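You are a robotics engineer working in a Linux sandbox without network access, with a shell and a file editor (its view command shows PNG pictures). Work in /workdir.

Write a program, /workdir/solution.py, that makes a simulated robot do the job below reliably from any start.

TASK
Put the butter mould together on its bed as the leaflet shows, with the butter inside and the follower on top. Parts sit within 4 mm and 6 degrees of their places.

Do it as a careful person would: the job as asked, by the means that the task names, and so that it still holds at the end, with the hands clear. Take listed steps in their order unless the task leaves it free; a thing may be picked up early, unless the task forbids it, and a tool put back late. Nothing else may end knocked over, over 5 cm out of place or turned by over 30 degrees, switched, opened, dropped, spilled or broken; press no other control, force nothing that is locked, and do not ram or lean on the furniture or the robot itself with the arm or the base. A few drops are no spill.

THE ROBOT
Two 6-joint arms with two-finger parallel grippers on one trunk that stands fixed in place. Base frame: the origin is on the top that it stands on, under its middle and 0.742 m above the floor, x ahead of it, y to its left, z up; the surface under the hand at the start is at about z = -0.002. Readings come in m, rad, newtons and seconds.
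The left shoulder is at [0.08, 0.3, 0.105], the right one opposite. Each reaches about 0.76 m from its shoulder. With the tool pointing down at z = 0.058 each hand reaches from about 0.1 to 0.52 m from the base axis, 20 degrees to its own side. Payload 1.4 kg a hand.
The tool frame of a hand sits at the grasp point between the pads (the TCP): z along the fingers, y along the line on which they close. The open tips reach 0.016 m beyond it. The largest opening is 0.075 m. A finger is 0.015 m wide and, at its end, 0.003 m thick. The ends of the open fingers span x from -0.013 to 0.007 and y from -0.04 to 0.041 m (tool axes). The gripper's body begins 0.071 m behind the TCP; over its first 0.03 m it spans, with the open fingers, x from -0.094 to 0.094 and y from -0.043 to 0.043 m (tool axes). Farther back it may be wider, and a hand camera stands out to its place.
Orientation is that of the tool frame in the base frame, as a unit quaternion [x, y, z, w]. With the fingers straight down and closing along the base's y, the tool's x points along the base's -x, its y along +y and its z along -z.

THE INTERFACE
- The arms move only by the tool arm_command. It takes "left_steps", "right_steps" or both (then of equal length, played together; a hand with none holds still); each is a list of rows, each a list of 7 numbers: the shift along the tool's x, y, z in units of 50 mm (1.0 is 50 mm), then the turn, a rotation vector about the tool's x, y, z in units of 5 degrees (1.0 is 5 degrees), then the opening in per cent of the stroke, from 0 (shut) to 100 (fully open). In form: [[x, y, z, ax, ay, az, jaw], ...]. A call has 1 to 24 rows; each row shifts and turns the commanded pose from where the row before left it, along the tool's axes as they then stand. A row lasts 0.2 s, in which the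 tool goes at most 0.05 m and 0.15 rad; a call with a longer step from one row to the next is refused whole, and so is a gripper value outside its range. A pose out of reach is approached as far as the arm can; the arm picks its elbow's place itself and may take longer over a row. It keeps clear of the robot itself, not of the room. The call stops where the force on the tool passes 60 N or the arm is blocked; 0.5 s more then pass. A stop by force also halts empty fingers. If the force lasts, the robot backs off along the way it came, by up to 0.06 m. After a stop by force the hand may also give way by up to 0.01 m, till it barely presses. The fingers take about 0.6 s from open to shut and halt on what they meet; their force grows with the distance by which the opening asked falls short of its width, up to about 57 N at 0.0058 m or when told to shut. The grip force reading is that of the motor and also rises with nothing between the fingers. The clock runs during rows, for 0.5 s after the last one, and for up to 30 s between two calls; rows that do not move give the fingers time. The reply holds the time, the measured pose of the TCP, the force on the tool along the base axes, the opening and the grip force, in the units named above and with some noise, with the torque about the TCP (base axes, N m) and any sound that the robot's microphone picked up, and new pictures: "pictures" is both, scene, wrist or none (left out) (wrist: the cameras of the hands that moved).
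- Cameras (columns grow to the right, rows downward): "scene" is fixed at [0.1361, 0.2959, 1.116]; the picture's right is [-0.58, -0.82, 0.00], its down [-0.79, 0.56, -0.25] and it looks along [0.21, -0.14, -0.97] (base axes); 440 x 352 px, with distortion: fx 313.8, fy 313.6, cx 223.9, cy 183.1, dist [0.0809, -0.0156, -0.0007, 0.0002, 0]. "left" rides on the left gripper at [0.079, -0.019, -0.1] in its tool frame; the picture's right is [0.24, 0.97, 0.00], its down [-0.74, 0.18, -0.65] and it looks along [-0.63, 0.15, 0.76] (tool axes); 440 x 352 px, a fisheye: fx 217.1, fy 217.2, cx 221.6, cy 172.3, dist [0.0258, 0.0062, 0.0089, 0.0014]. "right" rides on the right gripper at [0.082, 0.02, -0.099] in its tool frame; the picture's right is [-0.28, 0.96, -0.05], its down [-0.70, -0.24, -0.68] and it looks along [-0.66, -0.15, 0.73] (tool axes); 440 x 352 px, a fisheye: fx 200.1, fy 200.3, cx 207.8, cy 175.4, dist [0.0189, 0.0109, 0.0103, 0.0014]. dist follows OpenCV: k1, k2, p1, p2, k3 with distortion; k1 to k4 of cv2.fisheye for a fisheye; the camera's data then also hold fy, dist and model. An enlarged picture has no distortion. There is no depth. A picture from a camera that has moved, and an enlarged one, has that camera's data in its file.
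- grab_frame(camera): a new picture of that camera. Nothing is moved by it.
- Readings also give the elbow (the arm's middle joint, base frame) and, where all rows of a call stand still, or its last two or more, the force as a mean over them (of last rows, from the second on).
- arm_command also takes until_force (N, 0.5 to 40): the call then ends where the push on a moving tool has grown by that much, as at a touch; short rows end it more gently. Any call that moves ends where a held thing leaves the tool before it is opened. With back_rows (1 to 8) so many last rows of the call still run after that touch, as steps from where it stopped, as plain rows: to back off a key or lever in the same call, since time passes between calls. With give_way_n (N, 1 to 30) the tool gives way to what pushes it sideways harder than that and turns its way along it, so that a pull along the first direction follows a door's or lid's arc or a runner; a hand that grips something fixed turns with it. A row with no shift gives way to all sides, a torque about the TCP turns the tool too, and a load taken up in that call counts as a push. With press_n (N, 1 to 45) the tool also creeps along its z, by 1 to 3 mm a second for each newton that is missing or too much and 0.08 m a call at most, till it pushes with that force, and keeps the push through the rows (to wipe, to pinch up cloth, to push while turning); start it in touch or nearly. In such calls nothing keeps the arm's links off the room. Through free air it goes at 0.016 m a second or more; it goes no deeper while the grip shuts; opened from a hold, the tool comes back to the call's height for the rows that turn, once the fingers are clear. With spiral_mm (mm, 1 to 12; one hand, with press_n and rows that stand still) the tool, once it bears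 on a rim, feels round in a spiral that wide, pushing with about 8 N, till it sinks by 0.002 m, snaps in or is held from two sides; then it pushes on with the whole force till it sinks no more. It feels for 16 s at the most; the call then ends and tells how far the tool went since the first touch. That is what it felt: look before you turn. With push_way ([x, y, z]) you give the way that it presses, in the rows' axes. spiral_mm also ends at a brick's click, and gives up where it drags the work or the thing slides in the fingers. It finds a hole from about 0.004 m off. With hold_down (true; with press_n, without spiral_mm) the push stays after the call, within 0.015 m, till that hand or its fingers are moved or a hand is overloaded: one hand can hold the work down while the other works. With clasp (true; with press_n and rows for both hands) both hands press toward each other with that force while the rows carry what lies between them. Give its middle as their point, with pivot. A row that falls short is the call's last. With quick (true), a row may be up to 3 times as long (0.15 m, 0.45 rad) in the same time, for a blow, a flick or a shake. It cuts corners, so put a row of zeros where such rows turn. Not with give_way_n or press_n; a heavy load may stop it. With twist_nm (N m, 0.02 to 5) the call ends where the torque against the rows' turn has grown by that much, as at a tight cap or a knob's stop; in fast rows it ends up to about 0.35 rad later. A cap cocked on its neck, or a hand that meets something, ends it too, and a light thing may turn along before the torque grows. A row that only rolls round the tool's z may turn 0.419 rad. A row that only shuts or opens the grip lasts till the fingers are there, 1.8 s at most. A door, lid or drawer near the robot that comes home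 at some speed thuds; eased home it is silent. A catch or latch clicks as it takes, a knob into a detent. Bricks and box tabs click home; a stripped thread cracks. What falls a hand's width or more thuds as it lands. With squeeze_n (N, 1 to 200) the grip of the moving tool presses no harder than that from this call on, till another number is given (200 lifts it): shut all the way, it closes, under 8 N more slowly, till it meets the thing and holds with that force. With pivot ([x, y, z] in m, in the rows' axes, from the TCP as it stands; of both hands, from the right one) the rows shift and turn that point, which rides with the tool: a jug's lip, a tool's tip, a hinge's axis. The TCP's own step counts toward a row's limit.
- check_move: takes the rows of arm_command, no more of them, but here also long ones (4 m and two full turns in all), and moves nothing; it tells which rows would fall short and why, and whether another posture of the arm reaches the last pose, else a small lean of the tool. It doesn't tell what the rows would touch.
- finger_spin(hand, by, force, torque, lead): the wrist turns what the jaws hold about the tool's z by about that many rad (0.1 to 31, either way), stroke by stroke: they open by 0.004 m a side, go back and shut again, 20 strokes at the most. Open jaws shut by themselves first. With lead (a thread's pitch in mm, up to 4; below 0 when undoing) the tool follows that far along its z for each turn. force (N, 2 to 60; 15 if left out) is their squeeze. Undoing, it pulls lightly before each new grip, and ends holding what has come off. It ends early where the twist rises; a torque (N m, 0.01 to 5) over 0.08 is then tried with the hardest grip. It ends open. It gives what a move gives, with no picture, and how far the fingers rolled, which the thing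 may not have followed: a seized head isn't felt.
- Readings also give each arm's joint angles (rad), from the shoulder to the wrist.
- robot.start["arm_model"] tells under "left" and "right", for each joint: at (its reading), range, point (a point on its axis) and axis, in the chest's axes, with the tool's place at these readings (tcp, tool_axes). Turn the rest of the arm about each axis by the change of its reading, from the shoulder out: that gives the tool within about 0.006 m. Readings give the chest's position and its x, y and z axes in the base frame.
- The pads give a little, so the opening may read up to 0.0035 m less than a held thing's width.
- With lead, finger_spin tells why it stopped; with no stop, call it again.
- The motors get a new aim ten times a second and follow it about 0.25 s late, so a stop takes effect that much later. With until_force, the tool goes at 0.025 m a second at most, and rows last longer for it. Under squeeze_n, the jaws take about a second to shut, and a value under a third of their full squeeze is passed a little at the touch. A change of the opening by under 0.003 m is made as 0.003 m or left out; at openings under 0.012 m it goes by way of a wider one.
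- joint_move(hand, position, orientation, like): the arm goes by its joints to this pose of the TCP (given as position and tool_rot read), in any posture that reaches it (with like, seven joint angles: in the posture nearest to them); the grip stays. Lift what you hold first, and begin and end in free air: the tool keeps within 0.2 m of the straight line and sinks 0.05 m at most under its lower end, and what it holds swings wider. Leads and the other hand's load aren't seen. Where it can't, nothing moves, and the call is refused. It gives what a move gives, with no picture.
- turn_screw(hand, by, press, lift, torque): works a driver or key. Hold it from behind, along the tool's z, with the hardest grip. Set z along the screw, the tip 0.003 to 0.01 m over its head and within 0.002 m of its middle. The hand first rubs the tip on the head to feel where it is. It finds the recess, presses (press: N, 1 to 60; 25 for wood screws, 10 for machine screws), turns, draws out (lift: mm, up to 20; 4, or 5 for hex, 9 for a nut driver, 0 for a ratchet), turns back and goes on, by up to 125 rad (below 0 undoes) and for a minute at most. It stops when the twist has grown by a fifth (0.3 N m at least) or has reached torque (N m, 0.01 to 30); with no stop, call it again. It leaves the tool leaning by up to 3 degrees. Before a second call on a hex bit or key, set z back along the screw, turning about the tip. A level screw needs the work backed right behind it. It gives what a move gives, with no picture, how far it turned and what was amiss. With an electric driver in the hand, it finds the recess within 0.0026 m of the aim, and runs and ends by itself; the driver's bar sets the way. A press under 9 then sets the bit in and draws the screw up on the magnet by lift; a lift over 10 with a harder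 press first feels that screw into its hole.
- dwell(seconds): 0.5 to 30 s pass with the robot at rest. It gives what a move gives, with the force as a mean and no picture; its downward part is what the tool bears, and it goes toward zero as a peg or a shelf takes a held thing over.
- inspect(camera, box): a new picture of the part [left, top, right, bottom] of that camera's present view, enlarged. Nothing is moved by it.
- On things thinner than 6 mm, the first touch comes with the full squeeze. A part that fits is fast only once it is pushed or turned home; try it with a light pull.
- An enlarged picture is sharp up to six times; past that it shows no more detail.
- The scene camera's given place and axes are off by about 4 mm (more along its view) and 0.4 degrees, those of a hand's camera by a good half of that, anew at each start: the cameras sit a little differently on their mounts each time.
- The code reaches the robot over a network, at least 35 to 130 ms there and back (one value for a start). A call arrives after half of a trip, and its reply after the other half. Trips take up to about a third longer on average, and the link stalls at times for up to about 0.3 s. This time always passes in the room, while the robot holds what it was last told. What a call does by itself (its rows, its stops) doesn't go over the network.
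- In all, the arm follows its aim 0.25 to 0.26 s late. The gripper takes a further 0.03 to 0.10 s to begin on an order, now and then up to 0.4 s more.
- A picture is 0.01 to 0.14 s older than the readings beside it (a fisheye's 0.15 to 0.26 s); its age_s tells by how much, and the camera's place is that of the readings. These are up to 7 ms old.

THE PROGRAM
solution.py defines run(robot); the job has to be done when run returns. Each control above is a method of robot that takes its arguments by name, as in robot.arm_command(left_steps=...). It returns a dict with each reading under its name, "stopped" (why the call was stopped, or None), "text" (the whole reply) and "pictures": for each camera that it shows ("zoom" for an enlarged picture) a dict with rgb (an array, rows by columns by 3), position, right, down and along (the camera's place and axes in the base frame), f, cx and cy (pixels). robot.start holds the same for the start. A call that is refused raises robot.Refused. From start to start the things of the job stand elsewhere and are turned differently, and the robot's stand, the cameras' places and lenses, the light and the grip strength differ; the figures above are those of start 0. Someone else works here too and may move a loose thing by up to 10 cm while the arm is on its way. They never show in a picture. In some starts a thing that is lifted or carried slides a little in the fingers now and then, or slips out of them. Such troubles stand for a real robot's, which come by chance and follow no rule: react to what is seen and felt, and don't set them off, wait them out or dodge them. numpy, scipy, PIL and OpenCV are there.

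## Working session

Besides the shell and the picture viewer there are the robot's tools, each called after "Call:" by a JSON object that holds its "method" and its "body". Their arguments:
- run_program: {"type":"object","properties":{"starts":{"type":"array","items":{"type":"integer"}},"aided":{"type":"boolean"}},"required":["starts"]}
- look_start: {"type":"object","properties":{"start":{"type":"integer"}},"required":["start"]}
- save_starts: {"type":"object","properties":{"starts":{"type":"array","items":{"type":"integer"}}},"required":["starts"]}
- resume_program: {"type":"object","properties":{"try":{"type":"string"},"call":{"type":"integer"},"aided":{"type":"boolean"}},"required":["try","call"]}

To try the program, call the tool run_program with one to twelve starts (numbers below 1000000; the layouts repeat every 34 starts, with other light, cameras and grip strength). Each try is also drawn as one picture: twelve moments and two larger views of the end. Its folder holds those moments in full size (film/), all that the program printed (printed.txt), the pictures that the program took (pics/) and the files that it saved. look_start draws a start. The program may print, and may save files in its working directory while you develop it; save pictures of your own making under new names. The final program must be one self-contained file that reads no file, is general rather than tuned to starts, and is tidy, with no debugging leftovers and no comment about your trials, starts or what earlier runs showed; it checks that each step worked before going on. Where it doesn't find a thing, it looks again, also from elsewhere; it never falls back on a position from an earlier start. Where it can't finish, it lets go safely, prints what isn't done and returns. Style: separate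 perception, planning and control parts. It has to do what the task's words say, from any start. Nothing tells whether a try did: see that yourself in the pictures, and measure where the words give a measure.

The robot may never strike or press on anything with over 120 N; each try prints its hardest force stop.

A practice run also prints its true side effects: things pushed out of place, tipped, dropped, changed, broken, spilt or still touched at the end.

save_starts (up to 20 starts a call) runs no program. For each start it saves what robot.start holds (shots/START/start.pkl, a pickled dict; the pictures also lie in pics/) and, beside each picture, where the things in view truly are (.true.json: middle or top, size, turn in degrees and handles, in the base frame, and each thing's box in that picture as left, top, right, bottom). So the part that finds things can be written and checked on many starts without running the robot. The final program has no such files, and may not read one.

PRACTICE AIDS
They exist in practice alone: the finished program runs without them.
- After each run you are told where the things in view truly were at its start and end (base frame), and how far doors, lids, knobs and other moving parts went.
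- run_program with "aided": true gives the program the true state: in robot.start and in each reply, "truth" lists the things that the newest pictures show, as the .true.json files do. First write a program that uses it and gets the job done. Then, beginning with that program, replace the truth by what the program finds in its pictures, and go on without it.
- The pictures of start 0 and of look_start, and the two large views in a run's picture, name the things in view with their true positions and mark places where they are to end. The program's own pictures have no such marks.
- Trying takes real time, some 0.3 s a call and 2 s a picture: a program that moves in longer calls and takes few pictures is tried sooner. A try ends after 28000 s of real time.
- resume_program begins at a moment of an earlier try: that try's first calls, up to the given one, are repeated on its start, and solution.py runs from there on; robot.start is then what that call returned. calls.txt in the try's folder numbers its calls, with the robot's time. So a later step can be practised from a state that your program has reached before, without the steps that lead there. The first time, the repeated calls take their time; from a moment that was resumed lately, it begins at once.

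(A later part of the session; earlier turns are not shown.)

View /tmp/c.png

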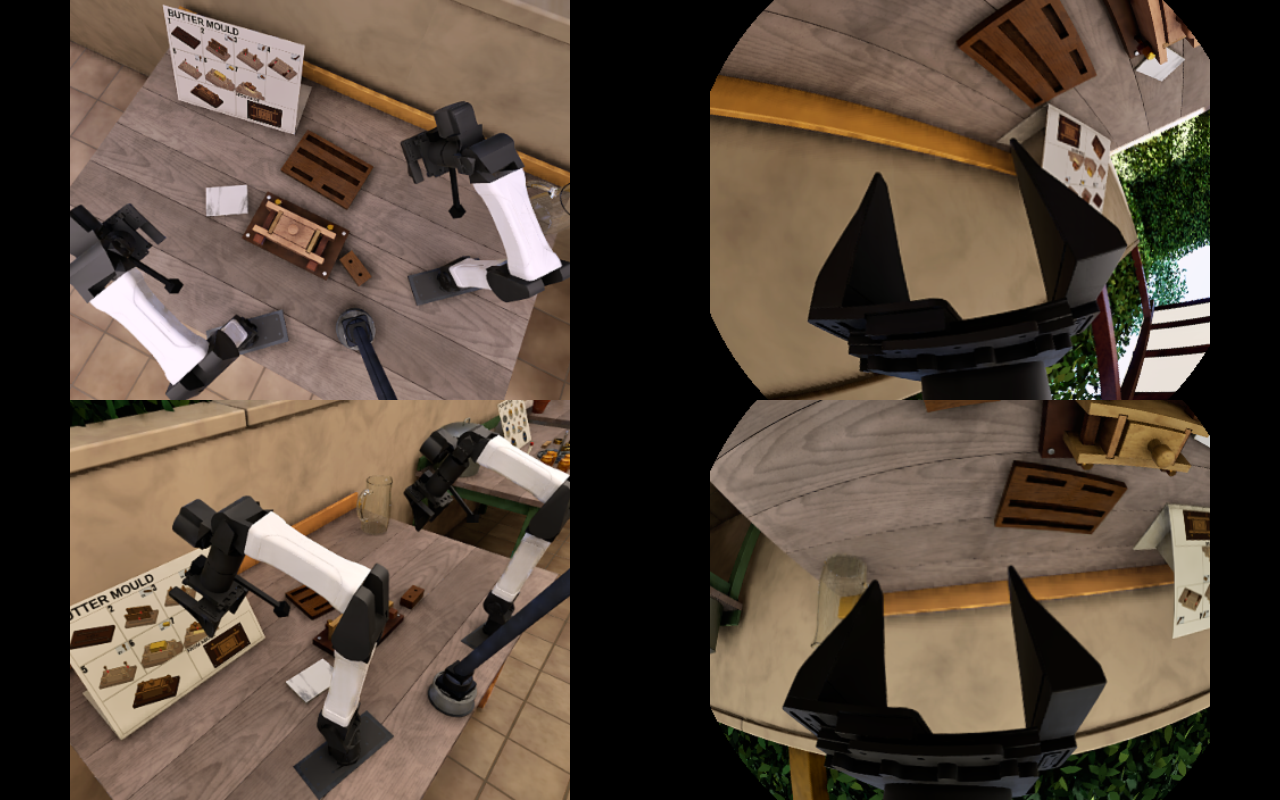

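View /workdir/runs/091_start715/film.png

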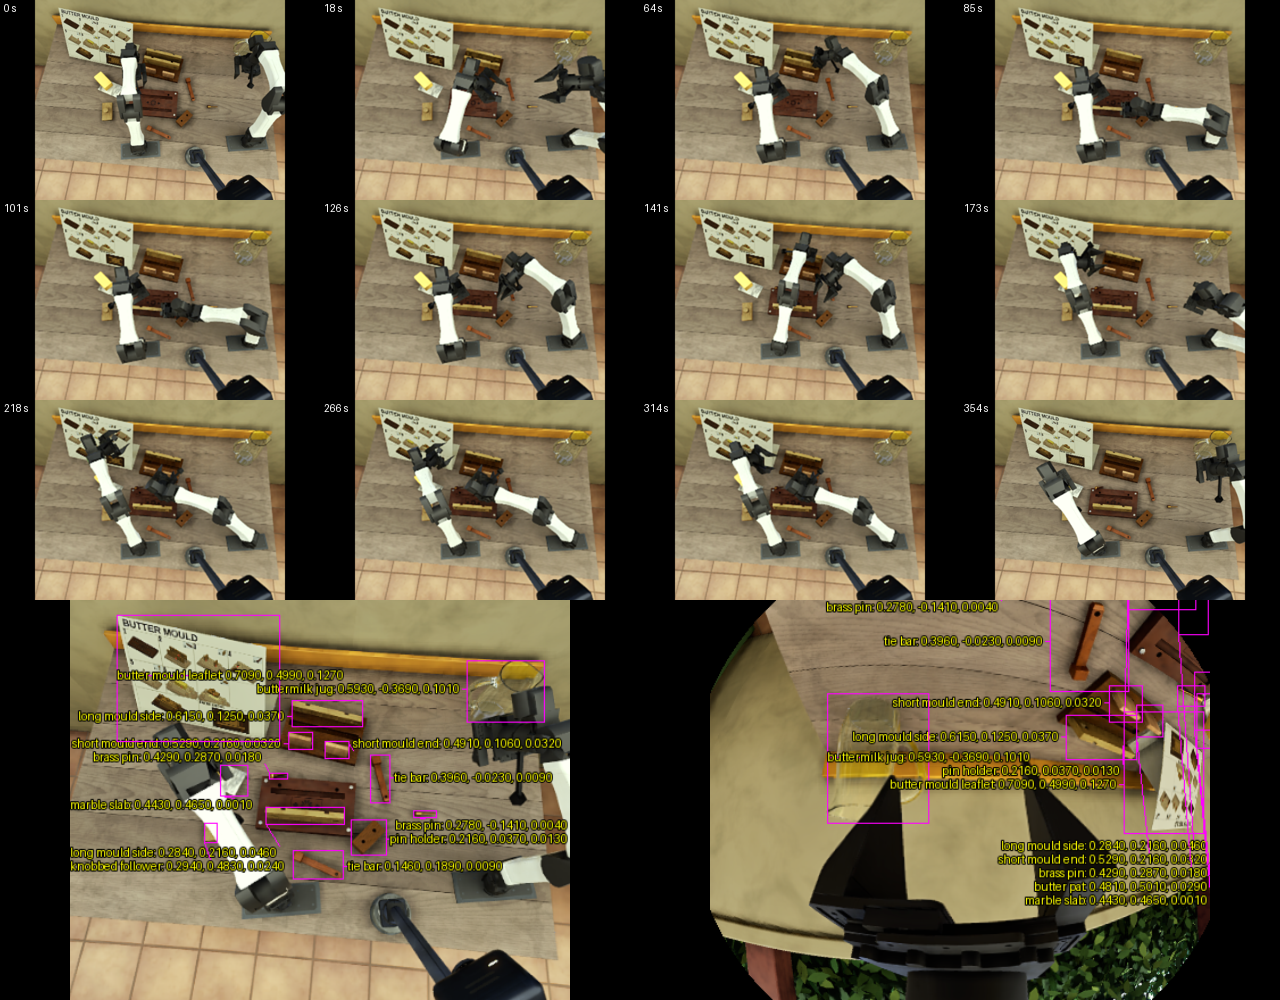

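```bash
cd /workdir && cmp solution.py final_091.py.txt && echo same && wc -l solution.py src/*.py && ls runs | tail -12 && ls runs/091_start713 && cat runs/091_start713/printed.txt | tail -20 && cat runs/091_start715/printed.txt | tail -20
```

```text
same
  3339 solution.py
   201 src/a_head.py
   238 src/b_shapes.py
   227 src/c_kit.py
   266 src/d_vision.py
   381 src/e_search.py
   590 src/f_scene.py
   197 src/g_room.py
   563 src/h_route.py
   219 src/i_control.py
   494 src/j_job.py
  6715 total
089_start711
090_start711
091_start712
091_start713
091_start714
091_start715
091_start716
091_start717
091_start718
091_start719
091_start720
091_start721
calls.txt
film
film.png
pics
printed.txt
solution.py
The mould is put together.
Stopped: the hands cannot get at what comes next.
Not in place: side, end, bar, pin, butter, follower.
```

```bash
cd /workdir && wc -l runs/091_start713/calls.txt && grep -n -i -E "stop|force|block" runs/091_start713/calls.txt | cut -c1-220 | head -30; head -5 runs/091_start713/calls.txt | cut -c1-300; cat mk.sh
```

```text
1067 runs/091_start713/calls.txt
1 4.4 s arm_command
2 4.5 s inspect
3 9.9 s arm_command
4 11.1 s arm_command
5 11.1 s inspect
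#!/bin/bash
cd /workdir; echo "${1:-{\}}" > cfg.json; (cat src/*.py dev/harness.py; echo "CFG=$(cat cfg.json)"; cat dev/main.py) > solution.py; python -c "import ast;ast.parse(open('solution.py').read())"
```

```bash
cd /workdir && cat src/a_head.py src/i_control.py
```

```text
"""Assembles the butter mould: sides, ends, tie bars, pins, butter, follower.

The file has five parts: geometry and models, perception, planning, control, and the job itself.
Poses are 4x4 matrices, lengths are metres and angles radians unless a name says otherwise.
"""
import contextlib
import functools
import itertools

import cv2
import numpy as np
from scipy import ndimage, optimize
from scipy.spatial import ConvexHull
from scipy.spatial.distance import cdist
from scipy.spatial.transform import Rotation

cv2.setNumThreads(1)

MM = 0.001
DEG = np.pi / 180
UP = np.array([0.0, 0.0, 1.0])
HANDS = ("left", "right")


class Trouble(Exception):
    """A step did not work."""


MISHAPS = (Trouble, ValueError, IndexError, ArithmeticError, cv2.error)     # a picture may also defeat the arithmetic


# ======================================================================================
# Geometry
# ======================================================================================

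def norm(v):
    return np.sqrt(np.einsum("...i,...i->...", v, v))


def unit(v):
    v = np.asarray(v, float)
    return v / np.maximum(norm(v), 1e-12)[..., None]


def in_batches(function, size, *arrays):
    """Applies a function to so many rows of the arrays at a time, which spares memory."""
    return np.concatenate([function(*(array[first:first + size] for array in arrays))
                           for first in range(0, max(len(arrays[0]), 1), size)])


def wrap(angle):
    return (angle + np.pi) % (2 * np.pi) - np.pi


def pose(rotation=None, position=(0, 0, 0)):
    out = np.eye(4)
    if rotation is not None:
        out[:3, :3] = rotation
    out[:3, 3] = position
    return out


def shift(x=0.0, y=0.0, z=0.0):
    return pose(None, (x, y, z))


def turn(x=0.0, y=0.0, z=0.0):
    return pose(cv2.Rodrigues(np.array([x, y, z], float))[0])


def inverse(t):
    out = np.zeros_like(t)
    back = np.swapaxes(t[..., :3, :3], -1, -2)
    out[..., :3, :3] = back
    out[..., :3, 3] = -np.einsum("...ij,...j->...i", back, t[..., :3, 3])
    out[..., 3, 3] = 1
    return out


def apply(t, points):
    return np.asarray(points, float) @ t[:3, :3].T + t[:3, 3]


def rotvec(rotation):
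    return Rotation.from_matrix(rotation[..., :3, :3]).as_rotvec()


def nudged(t, twist):
    """The pose shifted by twist[:3] and turned by twist[3:] in its own axes."""
    return t @ shift(*twist[:3]) @ turn(*twist[3:])


def twist_between(a, b):
    """The twist for which nudged(a, twist) is b."""
    step = inverse(a) @ b
    return np.concatenate([step[..., :3, 3], rotvec(step)], axis=-1)


def size_of(twist, lever=0.12):
    """The larger of a twist's shift and of how far it turns the end of a lever."""
    return max(norm(twist[:3]), lever * norm(twist[3:]))


def blend(a, b, share):
    return nudged(a, twist_between(a, b) * share)


def carry(t):
    """The matrix that turns a twist of the pose t into the same motion of the frame it is given in."""
    out = np.zeros((6, 6))
    out[:3, :3] = out[3:, 3:] = t[:3, :3]
    out[:3, 3:] = np.cross(t[:3, 3], t[:3, :3].T).T
    return out


def heading(t):
    return np.arctan2(t[1, 0], t[0, 0])


def lean(t):
    """The angle between the pose's z axis and the vertical."""
    return np.arccos(np.clip(t[2, 2], -1, 1))


def axis_turns(axis, angles):
    """Rotation matrices about the x (0), y (1) or z (2) axis."""
    i, j = (axis + 1) % 3, (axis + 2) % 3
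    out = np.zeros(np.shape(angles) + (3, 3))
    out[..., axis, axis] = 1
    out[..., i, i] = out[..., j, j] = np.cos(angles)
    out[..., j, i] = np.sin(angles)
    out[..., i, j] = -np.sin(angles)
    return out


class Kinematics:
    """One arm. Its joints are swing, shoulder, elbow, wrist pitch, wrist yaw and roll."""

    SHOULDER_OUT, SHOULDER_HEIGHT = 0.02, 0.105
    UPPER, FORE, FORE_BEND, WRIST = 0.264, 0.25224, 0.24017, 0.074
    TOOL = np.array([0.0441, 0.0, 0.16625])
    LOW = np.array([-2.58, -1.535, 0.30, -1.535, -1.535, -2.059])
    HIGH = np.array([2.58, 2.059, 3.05, 1.535, 1.535, 2.059])

    def __init__(self, hand):
        self.side = 1 if hand == "left" else -1
        self.foot = np.array([0.06, 0.3 * self.side, 0.0])
        self.offsets = np.zeros(6)      # from the joints' readings to their true angles

    def limits(self):
        """The lowest and highest readings; the true angles have to keep within the joints' ranges as well."""
        return self.LOW - np.minimum(self.offsets, 0), self.HIGH - np.maximum(self.offsets, 0)

    def confine(self, q):
        """The nearest readings that the joints can take; an overstretched arm is drawn back along its line."""
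        low, high = self.limits()
        return np.clip(q + np.maximum(low - q, 0)[..., 2:3] * (0, -0.49, 1, -0.51, 0, 0), low, high)

    def chain(self, q):
        """Shoulder, elbow, wrist pitch and wrist yaw points, and the tool pose."""
        q = np.asarray(q, float)
        out = np.stack([np.cos(q[..., 0]), np.sin(q[..., 0]), 0 * q[..., 0]], -1)
        points = [self.foot + self.SHOULDER_OUT * out + self.SHOULDER_HEIGHT * UP]
        pitch = q[..., 1] + q[..., 2] + q[..., 3]
        links = ((self.UPPER, q[..., 1]), (self.FORE, q[..., 1] + q[..., 2] - self.FORE_BEND), (self.WRIST, pitch))
        for length, angle in links:
            points.append(points[-1] + length * (np.sin(angle)[..., None] * out + np.cos(angle)[..., None] * UP))
        tool = np.zeros(q.shape[:-1] + (4, 4))
        tool[..., :3, :3] = (axis_turns(2, q[..., 0]) @ axis_turns(1, pitch)
                             @ axis_turns(0, q[..., 4]) @ axis_turns(2, q[..., 5]))
        tool[..., :3, 3] = points[-1] + tool[..., :3, :3] @ self.TOOL
        tool[..., 3, 3] = 1
        return np.stack(points, -2), tool

    def forward(self, q):
        return self.chain(q)[1]

    def jacobian(self, q):
        """The tool's twist for a turn of each joint, as columns."""
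        return twist_between(self.forward(q), self.forward(q + 1e-5 * np.eye(6))).T / 1e-5

    def solve(self, tool):
        """Joint angles for tool poses; margin() tells whether the arm can take them."""
        wrist = tool[..., :3, 3] - tool[..., :3, :3] @ self.TOOL - self.foot
        swing = np.arctan2(wrist[..., 1], wrist[..., 0])
        r = axis_turns(2, -swing) @ tool[..., :3, :3]
        pitch = np.arctan2(r[..., 0, 2], r[..., 2, 2]) % (2 * np.pi)
        yaw = -np.arcsin(np.clip(r[..., 1, 2], -1, 1))
        roll = np.arctan2(r[..., 1, 0], r[..., 1, 1])
        out = norm(wrist[..., :2]) - self.SHOULDER_OUT - self.WRIST * np.sin(pitch)
        up = wrist[..., 2] - self.SHOULDER_HEIGHT - self.WRIST * np.cos(pitch)
        cosine = (out ** 2 + up ** 2 - self.UPPER ** 2 - self.FORE ** 2) / (2 * self.UPPER * self.FORE)
        bend = np.arccos(np.clip(cosine, -1, 1)) - np.maximum(cosine - 1, 0)
        shoulder = np.arctan2(out, up) - np.arctan2(self.FORE * np.sin(bend), self.UPPER + self.FORE * np.cos(bend))
        elbow = bend + self.FORE_BEND
        return np.stack([swing, shoulder, elbow, pitch - shoulder - elbow, yaw, roll], -1)

    def margin(self, q):
        """The angle left to the nearest joint limit; negative where out of reach."""
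        low, high = self.limits()
        return np.minimum(q - low, high - q).min(-1)


# ======================================================================================
# Control
# ======================================================================================

def strides(start, goal, length, angle):
    """Poses that lead evenly to the goal, in steps of at most this length and angle."""
    step = twist_between(start, goal)
    count = int(max(norm(step[:3]) / length, norm(step[3:]) / angle)) + 1
    return [blend(start, goal, k / count) for k in range(1, count)] + [goal]


class Arm:
    """Moves one arm. The soft joints stop short of their aim, so the aim is set ahead by a lead."""

    ROW_UNITS = np.array([0.05] * 3 + [5 * DEG] * 3)
    MOST_LEAD = np.array([6 * MM, 6 * MM, 8 * MM] + [1.5 * DEG] * 3)
    STIFFNESS = np.array([80, 80, 80, 10, 10, 10])      # N m for a radian, of each joint
    FRICTION = np.array([0.2, 0.42, 0.33, 0.22, 0.25, 0.21]) * DEG      # how far short of its aim a joint stops
    JAW_STIFFNESS = 6.5 / MM
    PAD_GIVE = (0, 2.8, 4.6, 8.7, 20), np.array([0, 1.4, 2.1, 3.1, 4]) * MM     # on butter, under so many newtons

    def __init__(self, robot, limb, limbs):
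        self.robot, self.limb, self.limbs = robot, limb, limbs
        self.aim, self.jaw = limb.stance.read, 100.0
        self.rebase()

    def braced(self, q):
        """The aims with which the joints bear the held part in these postures."""
        if not self.limb.held:
            return q
        heights = self.limb.kin.forward(q[..., None, :] + 1e-4 * np.eye(7, 6))[..., 2, :] @ self.limb.held.local[:, 3]
        return q + 9.81 * self.limb.load * (heights[..., :6] - heights[..., 6:]) / 1e-4 / self.STIFFNESS

    def rebase(self):
        """Counts from where the tool has come to rest."""
        self.target, self.lead = self.limb.stance.read, np.zeros(6)

    def aim_for(self, q, coming_from):
        """The aim with which the free arm comes to rest in a posture."""
        return self.limb.kin.forward(self.braced(q) + self.FRICTION * np.tanh((q - coming_from) / (0.15 * DEG)))

    def settle(self, before):
        """Makes good the drift of the robot's own record of the aim, after a free move from the given aim."""
        self.rebase()
        likely = self.aim_for(*self.limb.kin.solve(np.array([self.target, self.target @ inverse(self.aim) @ before])))
        self.aim = blend(self.aim, likely, np.clip(size_of(twist_between(self.aim, likely)) / (5 * MM), 0.5, 1))

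    def play(self, aims, **options):
        kin = self.limb.kin
        aims = [aim if aim is self.aim else kin.forward(kin.confine(kin.solve(aim))) for aim in aims]
        aims = [aim for a, b in zip([self.aim] + aims, aims) for aim in strides(a, b, 0.048, 0.148)]
        for first in range(0, len(aims), 24):
            some = np.array([self.aim, *aims[first:first + 24]])
            steps = twist_between(some[:-1], some[1:]).round(9) / self.ROW_UNITS
            self.send([[*map(float, step), self.jaw] for step in steps], some[-1], **options)

    def send(self, rows, aim, **options):
        """Has the robot run rows that end at the given aim."""
        try:
            reply = self.robot.arm_command(**{self.limb.hand + "_steps": rows}, **options)
        except self.robot.Refused as refusal:
            self.rebase()
            raise Trouble(str(refusal))
        for limb in self.limbs.values():
            limb.update(reply)
        fault = reply["stopped"] or "out of reach" in reply["text"] and "a pose was out of reach"
        self.aim = self.limb.reading(reply) if fault else aim
        if reply["stopped"] or size_of(twist_between(self.aim, aim)) > 12 * MM:
            self.rebase()
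            raise Trouble(fault)

    def sweep(self, postures, pace=1.0):
        """Runs through joint readings, with a soft start and end."""
        kin = self.limb.kin
        poses = kin.forward(kin.confine(self.braced(postures)))
        poses[0] = self.aim
        steps = twist_between(poses[:-1], poses[1:])
        clock = np.append(0, np.cumsum(np.maximum(norm(steps[:, :3]) / 0.04, norm(steps[:, 3:]) / 0.14) + 1e-9)) / pace
        count = int(clock[-1]) + 3
        speeds = np.minimum(np.minimum(np.arange(count) + 1, count - np.arange(count)), 3)
        places = np.interp(np.cumsum(speeds) / speeds.sum() * clock[-1], clock, np.arange(len(poses))) - 1e-9
        aims = [blend(poses[int(at)], poses[int(at) + 1], at % 1) for at in places]
        self.play(aims + aims[-1:])
        debug("swept", self.limb.hand, len(aims), md(twist_between(self.aim, self.limb.stance.read)))
        self.settle(aims[-3])

    def visit(self, postures):
        """Goes straight from one joint reading to the next."""
        stops = [self.limb.kin.solve(self.limb.stance.read)] + postures
        self.sweep(np.concatenate([np.linspace(a, b, 30) for a, b in zip(stops, stops[1:])]))

    def travel(self, path, pace=1.0):
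        """Follows a planned path of true postures."""
        limb, kin = self.limb, self.limb.kin
        knots = np.linspace(0, len(path) - 1, 7).astype(int)
        offsets = (kin.solve(np.array([limb.stance.read, *map(limb.reading_for, kin.forward(path[knots[1:]]))]))
                   - path[knots])
        self.sweep(path + np.transpose([np.interp(np.arange(len(path)), knots, column) for column in offsets.T]), pace)

    def miss(self):
        """From the reading to the target, along and about the world's axes."""
        read = self.limb.stance.read
        return np.append(self.target[:3, 3] - read[:3, 3], rotvec(self.target @ inverse(read)))

    def steer(self, target, tries, within, speed=0.008):
        self.target, miss = target, np.zeros(6)
        for _ in range(tries):
            plain = self.aim_for(*self.limb.kin.solve(np.array([target, self.limb.stance.read])))
            aim = pose(turn(*self.lead[3:])[:3, :3] @ plain[:3, :3], plain[:3, 3] + self.lead[:3])
            self.play(strides(self.aim, aim, speed, 8 * speed) + [aim])
            before, miss = miss, self.miss()
            gain = 0.35 if before[:3] @ miss[:3] < 0 else np.clip(size_of(miss) / (3.5 * MM), 0.35, 1)
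            self.lead = np.clip(self.lead + gain * miss, -self.MOST_LEAD, self.MOST_LEAD)
            debug("steer", md(miss), md(self.lead))
            if size_of(miss) < within:
                break

    def glide(self, tool, within=np.inf):
        """Goes straight to a true pose through free air."""
        if norm(twist_between(self.limb.tool, tool)[3:]) > 50 * DEG:
            raise Trouble("the %s hand would have to swing round" % self.limb.hand)
        self.steer(self.limb.reading_for(tool), 5, within, 0.012)
        debug("glide", md(self.miss()), md(self.lead), REC.last[self.limb.hand + "_wrist_force"])
        if norm(self.miss()[:3]) > within + 7 * MM:
            raise Trouble("the %s hand is held up" % self.limb.hand)

    def ease(self, tool, insist=True):
        """Leads the tool to a true pose through light touches; False where something stops it."""
        start, goal = self.target, self.limb.reading_for(tool)
        way = goal[:3, 3] - start[:3, 3]
        count = int(norm(way) / 0.008) + 1
        for k in range(1, count + 1):
            self.steer(blend(start, goal, k / count), 3 if k == count else 1, 1.0 * MM, 0.005)
            debug("ease", k, count, md(self.miss()), md(self.lead), REC.last[self.limb.hand + "_wrist_force"])
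            if norm(self.miss()[:3]) > 5.5 * MM and not (insist and self.wiggle()):
                return False
        return True

    def wiggle(self):
        """Rocks the tool while it goes on pushing; True if that has freed it."""
        way, aim = unit(self.miss()[:3]), self.aim
        rocks = []
        for k in range(14):
            size = np.sin(np.pi * (k + 1) / 14)
            aside, about = (np.sin(k * rate + np.arange(3) * 2.1) * size for rate in (1.1, 0.75))
            rocks.append(shift(*np.cross(way, aside) * 6 * MM) @ aim @ turn(*about * 1.5 * DEG))
        self.play(rocks)
        debug("wiggle", md(self.miss()), REC.last[self.limb.hand + "_wrist_force"])
        return norm(self.miss()[:3]) < 4 * MM

    def relax(self):
        """Takes the push off whatever the tool touches."""
        self.lead = np.zeros(6)
        self.steer(self.limb.stance.read, 1, np.inf)

    def open(self, width, **options):
        jaw = float(np.clip(100 * width / WIDEST, 0, 100))
        if abs(jaw - self.jaw) > 1:
            self.jaw = jaw
            self.play([self.aim], **options)

    def shut(self, squeeze):
        self.jaw = 0.0
        self.play([self.aim] * 3, squeeze_n=squeeze)
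        self.await_fingers()

    def pinch(self, width, force):
        """Grips butter of at most this width with up to this force.

        Told to shut, the jaws would go in steps of 3 mm, which is too coarse. So they touch it ever deeper, from
        an open start each time, and are told to shut only to keep their grip. As they overdo any closing that
        is still due when they touch, each order is the widest that still takes them to the goal, and is at once
        followed by a wider one, too near to be carried out.
        """
        span, wanted, enough = width + 6 * MM, 3.3, force - 1.5
        for _ in range(10):
            start, depth = self.notch(span), np.interp(wanted, *self.PAD_GIVE) + wanted / self.JAW_STIFFNESS
            goal = start - np.floor((start - width + depth) / MM) * MM
            opening, felt = self.feel(goal + np.array([0.44, 1.45, 1.45]) * MM, 4)
            debug("pinch", width / MM, (width - goal) / MM, opening / MM, felt)
            width, wanted = opening + np.interp(felt, *self.PAD_GIVE), force
            if felt > enough:
                break
            if felt > 4:        # each firm touch may leave a dent, so a little less will do the next time
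                enough -= 0.3
            with contextlib.suppress(Trouble):
                self.relax()
        self.shut(float(max(felt - 2.3, 1)))

    def notch(self, width):
        """Opens the jaws to about this width, and finds their setting more finely than it can be read.

        They travel in whole millimetres, so each order for a half shows on which side of a guess they stand.
        """
        setting = self.feel([width] * 2, 2)[0]
        for step, doubt in ((3.5, 0.16), (-3.5, 0.08), (3.5, 0.04), (-3.5, 0.02)):
            setting += step * MM
            setting += np.sign(self.feel([setting] * 2, 1)[0] - setting) * (0.5 - doubt) * MM
        return setting

    def feel(self, widths, readings):
        """Sends the jaws to some openings in turn; gives the opening that they reach and their force."""
        jaws = [float(min(100 * width / WIDEST, 100)) for width in widths]
        self.jaw = jaws[-1]
        with contextlib.suppress(Trouble):      # the robot may take a faint touch for a slip
            self.send([[0.0] * 6 + [jaw] for jaw in jaws], self.aim, squeeze_n=200)
        replies = [self.robot.dwell(seconds=0.5) for _ in range(readings)]
        return np.mean([[reply[self.limb.hand + name] for name in ("_grip_width", "_finger_force")]
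                        for reply in replies], axis=0)

    def await_fingers(self):
        for _ in range(8):
            before = self.limb.stance.opening
            self.play([self.aim])
            if before - self.limb.stance.opening < MM:
                break
        debug("shut", self.limb.stance.opening / MM, REC.last[self.limb.hand + "_finger_force"])
```

```bash
cd /workdir && cat src/j_job.py
```

```text
# ======================================================================================
# The job
# ======================================================================================

class Hands:
    """What the two arms do together: look at things, and take, place and push them."""

    OVERVIEW = dict(right=[(0.2, -0.1, 1.33, 1.42, 0, 0), (0.45, -0.2, 1.25, 1.4, -0.55, 1.5)],
                    left=[(0.5, -0.1, 1.33, 1.42, 0, 0), (1.2, -0.25, 1.6, 1.4, 0.6, -1.85)])
    MORE_VIEWS = [("left", (-0.35, -0.1, 1.4, 1.4, 0.7, -1.15)), ("left", (0.5, -0.1, 1.4, 1.4, 0.6, -1.5)),
                  ("right", (0.9, -0.1, 1.35, 1.4, -0.6, 1.3)), ("left", (0.0, -0.2, 1.3, 1.2, 0.0, 0.0))]

    def __init__(self, robot):
        self.limbs = {hand: Limb(hand, robot.start) for hand in HANDS}
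        self.arms = {limb: Arm(robot, limb, self.limbs) for limb in self.limbs.values()}
        self.cameras = Cameras(robot, self.limbs)
        self.scene = Scene(self.cameras)
        self.mould = Mould(self.scene)
        self.butter_slips = 0       # each makes the next grip on it firmer

    def other(self, limb):
        return next(other for other in self.arms if other is not limb)

    def empty(self):
        return [limb for limb in self.arms if not limb.held]

    def room(self, limb):
        other = self.other(limb)
        return Room(self.scene, limb, limb.held,
                    Room(self.scene, other).bulk([other.posture], other.stance.opening, other.cargo))

    def travel(self, limb, posture, right_of_way=True):
        """Takes an arm to a posture; if the other one is idle and bars the way, it is sent aside."""
        try:
            path = self.room(limb).path(posture)
        except Trouble:
            if right_of_way and not self.other(limb).held:
                path = Room(self.scene, limb, limb.held).path(posture)
                debug("MAKEWAY", limb.hand)
                self.watch(limb, list(path[5::6]), limb.kin.forward(path[-1:])[:, :3, 3])
            path = self.room(limb).path(posture, 1)
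        debug("travel", limb.hand, posture)
        self.arms[limb].travel(path, 0.8 if limb.held else 1.0)

    # ---- looking ----

    def survey(self):
        """The first look round, from high postures that are safe before anything is known."""
        scene, cameras = self.scene, self.cameras
        for hand, postures in self.OVERVIEW.items():
            self.arms[self.limbs[hand]].visit(postures)
            cameras.measure_mount(hand)
        points = area(scene.WORK_MIDDLE, scene.WORK_RADIUS, scene.level)
        pictures = [cameras.mosaic(name, points) for name in cameras.lenses]
        for hand, posture in self.MORE_VIEWS:
            self.arms[self.limbs[hand]].visit([posture])
            pictures.append(cameras.mosaic(hand, points))
            debug_save("survey", (scene, pictures), None)
            scene.survey(pictures)
            debug("survey", scene.missing(), scene.kit.scale)
            if scene.holder and scene.of_kind("leaflet"):
                break
            pictures = pictures[-2:] + [cameras.mosaic("scene", points)]

    def explore(self):
        """Looks for what is missing, closely, where the table has not been seen well."""
        points, weights = self.scene.blind_spots()
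        for limb in sorted(self.empty(), key=lambda limb: norm(points - limb.kin.foot) @ weights):
            posture, quality = self.room(limb).lookout(points, weights, 0.27,
                                                       other_eye=self.cameras.fixed.local[:3, 3], inertia=0)
            weights = weights * (1 - 0.8 * quality)
            with contextlib.suppress(*MISHAPS):
                self.post(limb, posture)
        around = np.concatenate([points + step for step in 0.04 * np.vstack([np.eye(3), -np.eye(3)[:2]])])
        pictures = [self.cameras.mosaic(name, around) for name in ["scene"] + [limb.hand for limb in self.empty()]]
        debug_save("survey", (self.scene, pictures), self.scene.kit)
        self.scene.survey(pictures)
        debug("explored", self.scene.missing())

    def post(self, limb, posture):
        """Takes an empty hand to a posture from which it is to look."""
        if norm(posture - limb.posture) > 0.01:
            self.travel(limb, posture, False)
        self.arms[limb].open(WIDEST)

    def watch(self, limb, postures, points):
        """Sends the other arm out of the way of these postures, to where its camera sees the points."""
        idle, stance = self.other(limb), self.other(limb).stance
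        taken = Room(self.scene, limb).bulk(postures + [limb.posture], WIDEST)
        self.post(idle, self.room(idle).lookout(points, np.ones(len(points)), 0.33, taken,
                                                self.cameras.fixed.local[:3, 3])[0])
        if idle.stance is not stance:
            self.scene.register(self.cameras.whole(idle.hand))

    def locate(self, part, limb, site=None, shifts=4, turns=3):
        doubt = level_doubt(part, (shifts, shifts, shifts / 2), turns)
        if part is limb.held:
            into = carry(inverse(part.local) @ inverse(PAD))
            askew = np.arccos(np.abs(part.local[1, :3]).max()) / DEG * (part.kind not in ("pin", "follower"))
            doubt = into @ spread((shifts, 0.7, shifts), (1 + askew / 2, 2 * turns, 1.5 + askew / 4)) @ into.T
        if not self.scene.locate(part, limb, doubt, site):
            raise Trouble("the %s is not where it was" % part.kind)

    def examine(self, parts):
        """Looks at some parts from the best places that the empty hands can take; gives those that were not seen."""
        points = np.concatenate([apply(part.world, part.shape.corners[::5]) for part in parts])
        points = points[points[:, 2] >= np.median(points[:, 2])] + 0.004 * UP
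        limbs = sorted(self.empty(), key=lambda limb: norm(points.mean(0) - limb.kin.foot))
        for limb in limbs:
            with contextlib.suppress(*MISHAPS):
                self.post(limb, self.room(limb).lookout(points, np.ones(len(points)), 0.24, None,
                                                        self.cameras.fixed.local[:3, 3], 0)[0])
        return [part for part in parts if not any(self.scene.locate(part, limb, level_doubt(part, shifts, 0.7 * shifts))
                                                  for limb, shifts in zip(limbs * 2, (2.5, 5)))]

    # ---- handling ----

    def fetch(self, leg):
        """Picks a part up; False if it lies so far from where it was thought to that a new plan is needed."""
        part, limb = leg.part, leg.limb
        self.watch(limb, leg.postures(leg.spot.track) + leg.postures(self.mould.way_out(part)),
                   apply(leg.spot.track[1], dots(part.shape)))
        if not self.grasp(leg):
            return False
        lift = self.mould.way_out(part)
        limb.take(part)
        taken, middle = limb.tool, apply(part.local, part.shape.centre)
        self.arms[limb].glide(lift[0] @ inverse(lift[1]) @ taken, 5 * MM)
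        self.locate(part, limb)
        slide = apply(limb.tool, middle)[2] - part.centre[2]
        if part.kind == "butter" and slide > 4 * MM:
            self.butter_slips += 1
            self.arms[limb].glide(shift(z=slide) @ taken)
            self.release(limb)
        return part is limb.held

    def grasp(self, leg):
        """Closes in on a part, looking on the way, and shuts the fingers on it; False if it has moved too far."""
        part, limb, arm = leg.part, leg.limb, self.arms[leg.limb]
        planned, room = part.world @ leg.grip, Room(self.scene, limb, part)
        openings = np.minimum(leg.width + 2 * np.array([0.011, 0.007, FINGER_GAP]), WIDEST)
        self.travel(limb, limb.kin.solve(planned @ shift(z=-APPROACH)))
        arm.open(max(limb.stance.opening, openings[0]))
        for back, shifts, turns, within in ((0.028, 4, 3, 2 * MM), (0, 2, 2, 1.2 * MM)):
            self.locate(part, limb, shifts=shifts, turns=turns)
            tool = part.world @ leg.grip
            if (size_of(twist_between(planned, tool), 0.05) > 0.012
                    or room.margin(limb.kin.solve(tool @ shift(z=-back))) < 0):
                return False
            arm.open(max(openings,
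                         key=lambda opening: min(room.clearance(limb.kin.solve(tool)[None], opening)[0][0], 0.004)))
            if not back and limb.stance.opening < leg.width + 2 * FINGER_GAP:
                arm.glide(tool @ shift(z=-0.02), 0.7 * MM)
            arm.glide(tool @ shift(z=-back), within)
        if norm(arm.miss()[:3]) > 2 * MM:
            arm.relax()
        if part.kind in ("side", "end") and 0.8 < abs(leg.grip[1, 1]) < 0.995 and lean(part.world) < 15 * DEG:
            self.square_up(leg)
        if part.kind == "butter":
            arm.pinch(leg.width, min(6.5 + 0.6 * self.butter_slips, 8.3))
        else:
            arm.shut(200)
        if part.kind == "pin" and 0.1 < abs(leg.grip[2, 1]) < 0.9:
            self.swing_round(leg)
        if not -11 * MM < limb.stance.opening - leg.width < 3 * MM or limb.stance.opening < 3 * MM:
            raise Trouble("the fingers missed the %s" % part.kind)
        return True

    def square_up(self, leg):
        """Leans a board over on its foot till it is square to fingers that have come at it askew."""
        arm, part, closing = self.arms[leg.limb], leg.part, leg.grip[:3, 1]
        leaning, tips = part.local @ turn(x=np.arctan(closing[2] / closing[1])), apply(leg.grip, (0, 0, 0.01))
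        arm.open(leg.width + 2 * MM)
        across = shift(*(apply(leaning, tips) - apply(part.local, tips)))
        arm.glide(across @ part.local @ leg.grip @ shift(z=0.006), 2 * MM)
        part.local = leaning

    @staticmethod
    def swing_round(leg):
        """Takes a pin to have swung square to fingers that have shut askew on its shaft."""
        part, closing = leg.part, leg.grip[:3, 1]
        hub = shift(z=leg.grip[:3, 3] @ closing / closing[2])
        part.local = part.local @ hub @ turn(*unit(np.cross(closing, UP)) * np.arcsin(closing[2])) @ inverse(hub)
        leg.width = np.ptp(part.shape.blocks[-1, 1])

    def deliver(self, leg):
        """Leads the held part along its track and lets it go there, unless it has shifted and needs a new plan."""
        part, limb, arm, track = leg.part, leg.limb, self.arms[leg.limb], leg.spot.track
        self.watch(limb, leg.postures(track), apply(track[1], dots(part.shape)))
        if self.mould.entered(part)[0] is None:
            self.travel(limb, limb.kin.solve(track[0] @ inverse(part.local)))
        for _ in range(1 if part.kind in ("bar", "pin") else 2):
            self.locate(part, limb, track[-1])
            if size_of(twist_between(leg.grip, inverse(part.local)), 0.06) > 6 * MM:
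                return None
            if leg.relay:
                return self.take_over(leg.relay)
            arm.glide(track[0] @ inverse(part.local), 2 * MM)
            arm.glide(track[1] @ inverse(part.local), 1.2 * MM)
            self.locate(part, limb, track[-1], 1.5, 1)
            arm.glide(track[1] @ inverse(part.local), 1.0 * MM)
            through = all(arm.ease(where @ inverse(part.local), part.kind not in ("pin", "butter"))
                          for where in track[2:])
            arm.relax()
            seen = self.scene.locate(part, limb, level_doubt(part, 1.5, 1.5)) or part.kind != "butter"
            away, angle = self.mould.offset(part, track[-1])
            debug("placed", part.kind, through, away / MM, angle / DEG)
            if seen and norm(away) < (6 if len(track) == 3 else 4 if through else 2.5) * MM and angle < 6 * DEG:
                return self.release(limb)
            if part.kind != "bar":
                tool = track[-1] @ inverse(part.local) if angle < 30 * DEG else limb.tool
                arm.glide(shift(*(track[0] - track[-1])[:3, 3]) @ tool)
        raise Trouble("the %s does not go in" % part.kind)

    def abandon(self, leg):
        """Lowers a part that cannot be made out in the hand till it meets the table, and lets go of it."""
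        limb, arm, track = leg.limb, self.arms[leg.limb], leg.spot.track
        self.travel(limb, limb.kin.solve(track[0] @ leg.grip))
        arm.ease(shift(z=-0.01) @ track[-1] @ leg.grip, False)
        arm.relax()
        limb.let_go()
        self.scene.lose(leg.part)
        self.withdraw(limb)

    def draw_out(self, part):
        """Pulls a held bar out of the mortise that it is in."""
        limb, out = next(limb for limb in self.arms if limb.held is part), self.mould.entered(part)[1]
        if part.kind == "bar" and out is not None:
            if not self.arms[limb].ease(part.world @ shift(out) @ self.scene.kit.at(-128) @ inverse(part.local)):
                raise Trouble("the bar does not come out")

    def take_over(self, leg):
        """Takes a part out of the other hand."""
        giver = self.other(leg.limb)
        if self.grasp(leg):
            giver.let_go()
            leg.limb.take(leg.part)
            self.withdraw(giver)
            self.locate(leg.part, leg.limb)

    def withdraw(self, limb):
        self.arms[limb].open(limb.stance.opening + 2 * FINGER_GAP + 2 * MM)
        self.arms[limb].glide(limb.tool @ shift(z=-APPROACH))

    def clear_rim(self, limb):
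        """Keeps the fingertips above the mould's rim; if they opened inside it, they would lift the mould."""
        gap = Room(self.scene, limb, limb.held).clearance(limb.posture[None], WIDEST)[0][0]
        debug("rim", gap / MM)
        if gap < 2.5 * MM:
            self.arms[limb].glide(shift(z=min(4 * MM - gap, 13 * MM)) @ limb.tool, 1.2 * MM)

    def release(self, limb):
        part = limb.held
        if part.kind == "butter" and self.mould.entered(part)[0] is not None:
            self.clear_rim(limb)
        limb.let_go()
        self.withdraw(limb)
        seat = self.mould.entered(part)[0]
        if seat is not None and part.kind != "bar":
            self.mould.align(part, seat)
        self.locate(part, limb, shifts=3, turns=2)
        debug("released", part.kind, [(self.mould.offset(part, seat)[0] / MM, self.mould.offset(part, seat)[1] / DEG) for seat in [seat] if seat is not None])

    def push(self, leg):
        """Pushes a part along a track with shut fingers."""
        part, limb, arm, track = leg.part, leg.limb, self.arms[leg.limb], leg.spot.track
        run_up = inverse(track[0]) @ part.local
        self.watch(limb, leg.postures(track) + leg.postures(track[:2]), apply(track[-1], dots(part.shape)))
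        arm.shut(200)
        self.travel(limb, limb.kin.solve(track[0] @ leg.grip @ shift(z=-APPROACH)))
        self.locate(part, limb)
        if norm(twist_between(track[0] @ run_up, part.local)[:3]) > 6 * MM:
            return
        arm.glide(track[0] @ leg.grip, 1.5 * MM)
        all(arm.ease(where @ leg.grip) for where in track[2:])
        arm.relax()
        start, part.local = part.local, limb.tool @ inverse(leg.grip) @ blend(np.eye(4), run_up, -0.3)
        arm.glide(limb.tool @ inverse(leg.grip) @ inverse(run_up) @ leg.grip)
        arm.glide(limb.tool @ shift(z=-APPROACH))
        if self.mould.entered(part)[0] is None:
            self.trace(part, limb, start)
        else:
            self.locate(part, limb)
        debug("pushed", md(twist_between(track[-1], part.local)))

    def trace(self, part, limb, start):
        """Finds a part on the way along which it was shoved; it may have slid off the fingers early."""
        end = part.local
        for share in (1, 0.65, 0.3, 0):
            part.local = blend(start, end, share)
            if self.scene.locate(part, limb, level_doubt(part, (12, 12, 6), 9)):
                break
        moved, planned = (norm(apply(where, part.shape.corners) - apply(start, part.shape.corners)).mean()
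                          for where in (part.local, end))
        if moved < 0.3 * planned:
            raise Trouble("the %s has not gone where it was pushed" % part.kind)

    def back_off(self, limb):
        """Frees a hand from where a step broke off."""
        arm, part = self.arms[limb], limb.held
        arm.relax()
        arm.await_fingers()
        if part and not limb.still_holds():
            limb.let_go()
            self.scene.lose(part)
            self.butter_slips += part.kind == "butter"
        if limb.held:
            lift = self.mould.way_out(part)
            if gaps_between(self.room(limb).bodies, apply(limb.tool, limb.cargo)).min() < 0.01 or part.centre[2] < 0.05:
                arm.glide(lift[0] @ inverse(lift[1]) @ limb.tool)
            self.locate(part, limb, shifts=8, turns=10)
        elif self.room(limb).clearance(limb.posture[None], limb.stance.opening)[0][0] < 0.01:
            arm.open(limb.stance.opening + 2 * FINGER_GAP * (arm.jaw == 0))
            arm.glide(limb.tool @ shift(z=-APPROACH))


class Job:
    """Looks, plans and moves, one carry at a time, till every part has been seen in its seat."""

    MOST_STEPS, MOST_SETBACKS, MOST_LOOKS = 100, 10, 8

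    def __init__(self, robot):
        self.hands = Hands(robot)
        self.scene, self.mould, self.planner = self.hands.scene, self.hands.mould, Planner(self.hands.scene)
        self.part, self.goals = None, []        # what is being handled, and where it is to go
        self.offers, self.stage = 0, None       # how often it was taken there with this grip, and what was due at first
        self.block_place = None                 # where the pin holder belongs, if it had to be moved
        self.looks, self.pushes, self.checked = 4, {}, False

    def run(self):
        try:
            self.hands.survey()
            for _ in range(self.MOST_STEPS) if self.scene.bed else ():
                if not self.attempt():
                    break
        except MISHAPS as trouble:
            print("Stopped: %s." % trouble)
        finally:
            self.finish()

    def attempt(self):
        """Does one step, or recovers from it; False when there is no more to do."""
        try:
            return self.step()
        except MISHAPS as trouble:
            debug("TROUBLE", trouble if isinstance(trouble, Trouble) else traceback.format_exc())
            self.planner.whim += 1
            self.recover()
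            if self.planner.whim > self.MOST_SETBACKS:
                raise trouble
            return True

    def recover(self):
        for limb in self.hands.arms:
            limb.setbacks.append(limb.posture)
            with contextlib.suppress(*MISHAPS):
                self.hands.back_off(limb)
        if self.part in self.scene.bodies and not self.part.parent:
            self.check_on(self.part)
        disturbed = [body for body in self.scene.marks() if body.misses and self.mould.entered(body)[0] is not None]
        if disturbed and self.part and self.part.parent:
            self.hands.examine(disturbed)
        self.looks = 3 * bool(self.scene.lost)

    def check_on(self, body):
        if self.hands.examine([body]):
            self.scene.lose(body)
            self.looks = 3

    def step(self):
        if self.part and self.part.parent:
            return self.bring()
        self.part, kind = None, self.due()
        strays = [body for body in self.scene.bodies if body.misses > 1 and body.kind in Kit.MASSES]
        if strays and kind:
            self.check_on(strays[0])
        elif self.scene.missing() and (self.looks > 0 or kind and not self.waiting(kind)):
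            if self.looks <= -self.MOST_LOOKS:
                return False
            self.looks -= 1
            self.hands.explore()
        elif kind:
            self.checked = False
            self.advance(kind)
        elif self.block_place is not None and self.scene.of_kind("block"):
            goals = [from_above(shift(x, y) @ self.block_place, 100 * np.hypot(x, y))
                     for x, y in itertools.product((-0.015, 0, 0.015), repeat=2)]
            if self.carry(self.planner.carry(self.scene.of_kind("block")[0], goals, True), goals):
                self.block_place = None
        elif not self.checked:
            self.checked = True
            self.hands.examine([part for part in self.scene.bodies
                                if part.kind != "butter" and self.mould.entered(part)[0] is not None])
        else:
            return False
        return True

    def due(self):
        """The kind of part that comes next."""
        self.mould.straighten()
        return next((kind for kind in self.mould.undone() if not self.past_mending(kind)), None)

    def waiting(self, kind):
        return [part for part in self.scene.of_kind(kind) if not self.mould.sits(part)]

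    def past_mending(self, kind):
        """Tells whether parts are built in by later ones and have already been pushed in vain."""
        order = list(self.scene.kit.seats())
        later = [part for other in order[order.index(kind) + 1:] for part in self.scene.of_kind(other)]
        return any(map(self.mould.sits, later)) and all(self.pushes.get(part, 0) >= 2 for part in self.waiting(kind))

    def advance(self, kind):
        """Does one step toward filling the seats of one kind."""
        mould, planner = self.mould, self.planner
        parts = [part for part in self.waiting(kind) if mould.litters(part) and planner.whim < 3] or self.waiting(kind)
        for part in parts:
            seat, out = mould.entered(part)
            if seat is None or mould.stands_free(part) or kind == "bar" and out > 37 * self.scene.kit.mm:
                continue
            if self.pushes.get(part, 0) < 2:
                self.part, self.pushes[part] = part, self.pushes.get(part, 0) + 1
                leg = planner.push_home(part)
                if leg:
                    debug("PUSH", kind, out / MM, leg.limb.hand, leg.cost)
                    return self.hands.push(leg)
        if any(map(mould.tied_in, parts)):
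            self.part = next(filter(mould.tied_in, parts))
            raise Trouble("a side is out of place, but a bar ties it in")
        leg = planner.cheapest([planner.carry(part, mould.ways_in(part)) for part in parts])
        cost = leg.cost if leg else np.inf
        for part in parts if cost > planner.DEAR else ():
            shove = planner.shove(part, cost)
            bound = min(cost, shove.cost + planner.DEAR) if shove else cost
            clearing = planner.clearing(part, mould.ways_in(part), bound)
            if clearing:
                debug("CLEAR", kind, cost, clearing[0].part.kind)
                if clearing[0].part.kind == "block" and self.block_place is None:
                    self.block_place = clearing[0].part.local
                return self.carry(*clearing)
            if shove:
                debug("SHOVE", kind, cost, shove.cost, shove.limb.hand, part.world, shove.spot.track[-1])
                self.part = part
                return self.hands.push(shove)
        self.part = parts[0]
        return self.carry(leg, leg and mould.ways_in(leg.part))

    def carry(self, leg, goals):
        if not leg:
            raise Trouble("the hands cannot get at what comes next")
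        debug("LEG", leg.part.kind, leg.limb.hand, leg.cost, leg.grip, leg.part.world, leg.spot.track[-1])
        self.part, self.goals, self.offers, self.stage = leg.part, goals, 0, self.due()
        return self.hands.fetch(leg) and self.bring()

    def bring(self):
        """Takes the held part toward its goals; it is set down if that keeps failing or has undone an earlier step."""
        self.offers += 1
        threaded = self.part.kind == "bar" and self.mould.entered(self.part)[0] is not None
        goals = self.mould.ways_in(self.part) if threaded else self.goals
        hopeful = self.offers == 1 or self.offers < 4 + 2 * threaded and self.due() == self.stage
        leg = hopeful and self.planner.carry(self.part, goals, threaded) or self.set_down()
        debug("BRING", bool(leg.relay), leg.cost, leg.grip, leg.spot.track[-1])
        self.pushes.pop(self.part, None)
        (self.hands.deliver if self.offers < 7 + 2 * threaded else self.hands.abandon)(leg)
        if self.mould.entered(self.part)[0] is not None:
            self.planner.whim = 0
        return True

    def set_down(self):
        self.hands.draw_out(self.part)
        for rest in (self.scene.kit.rests(self.part.kind)[0], None):
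            leg = self.planner.carry(self.part, self.planner.free_spots(self.part, rest=rest), True)
            if leg:
                return leg
        raise Trouble("there is no place to set the %s down" % self.part.kind)

    def finish(self):
        """Leaves the hands empty and clear, and tells what is not done."""
        for limb in self.hands.arms if self.scene.bed else ():
            with contextlib.suppress(*MISHAPS):
                if limb.held:
                    self.hands.deliver(self.set_down())
            with contextlib.suppress(*MISHAPS):
                if limb.held and self.mould.entered(limb.held)[0] is not None:
                    self.hands.release(limb)
                elif limb.held:
                    self.hands.abandon(self.set_down())
                self.hands.back_off(limb)
        for limb in self.hands.empty() * 2 if self.scene.bed else ():
            with contextlib.suppress(*MISHAPS):
                self.hands.post(limb, np.array(self.hands.OVERVIEW[limb.hand][0]))
        undone = self.mould.undone() if self.scene.bed else list(self.scene.kit.seats())
        print("Not in place: %s." % ", ".join(undone) if undone else "The mould is put together.")
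```

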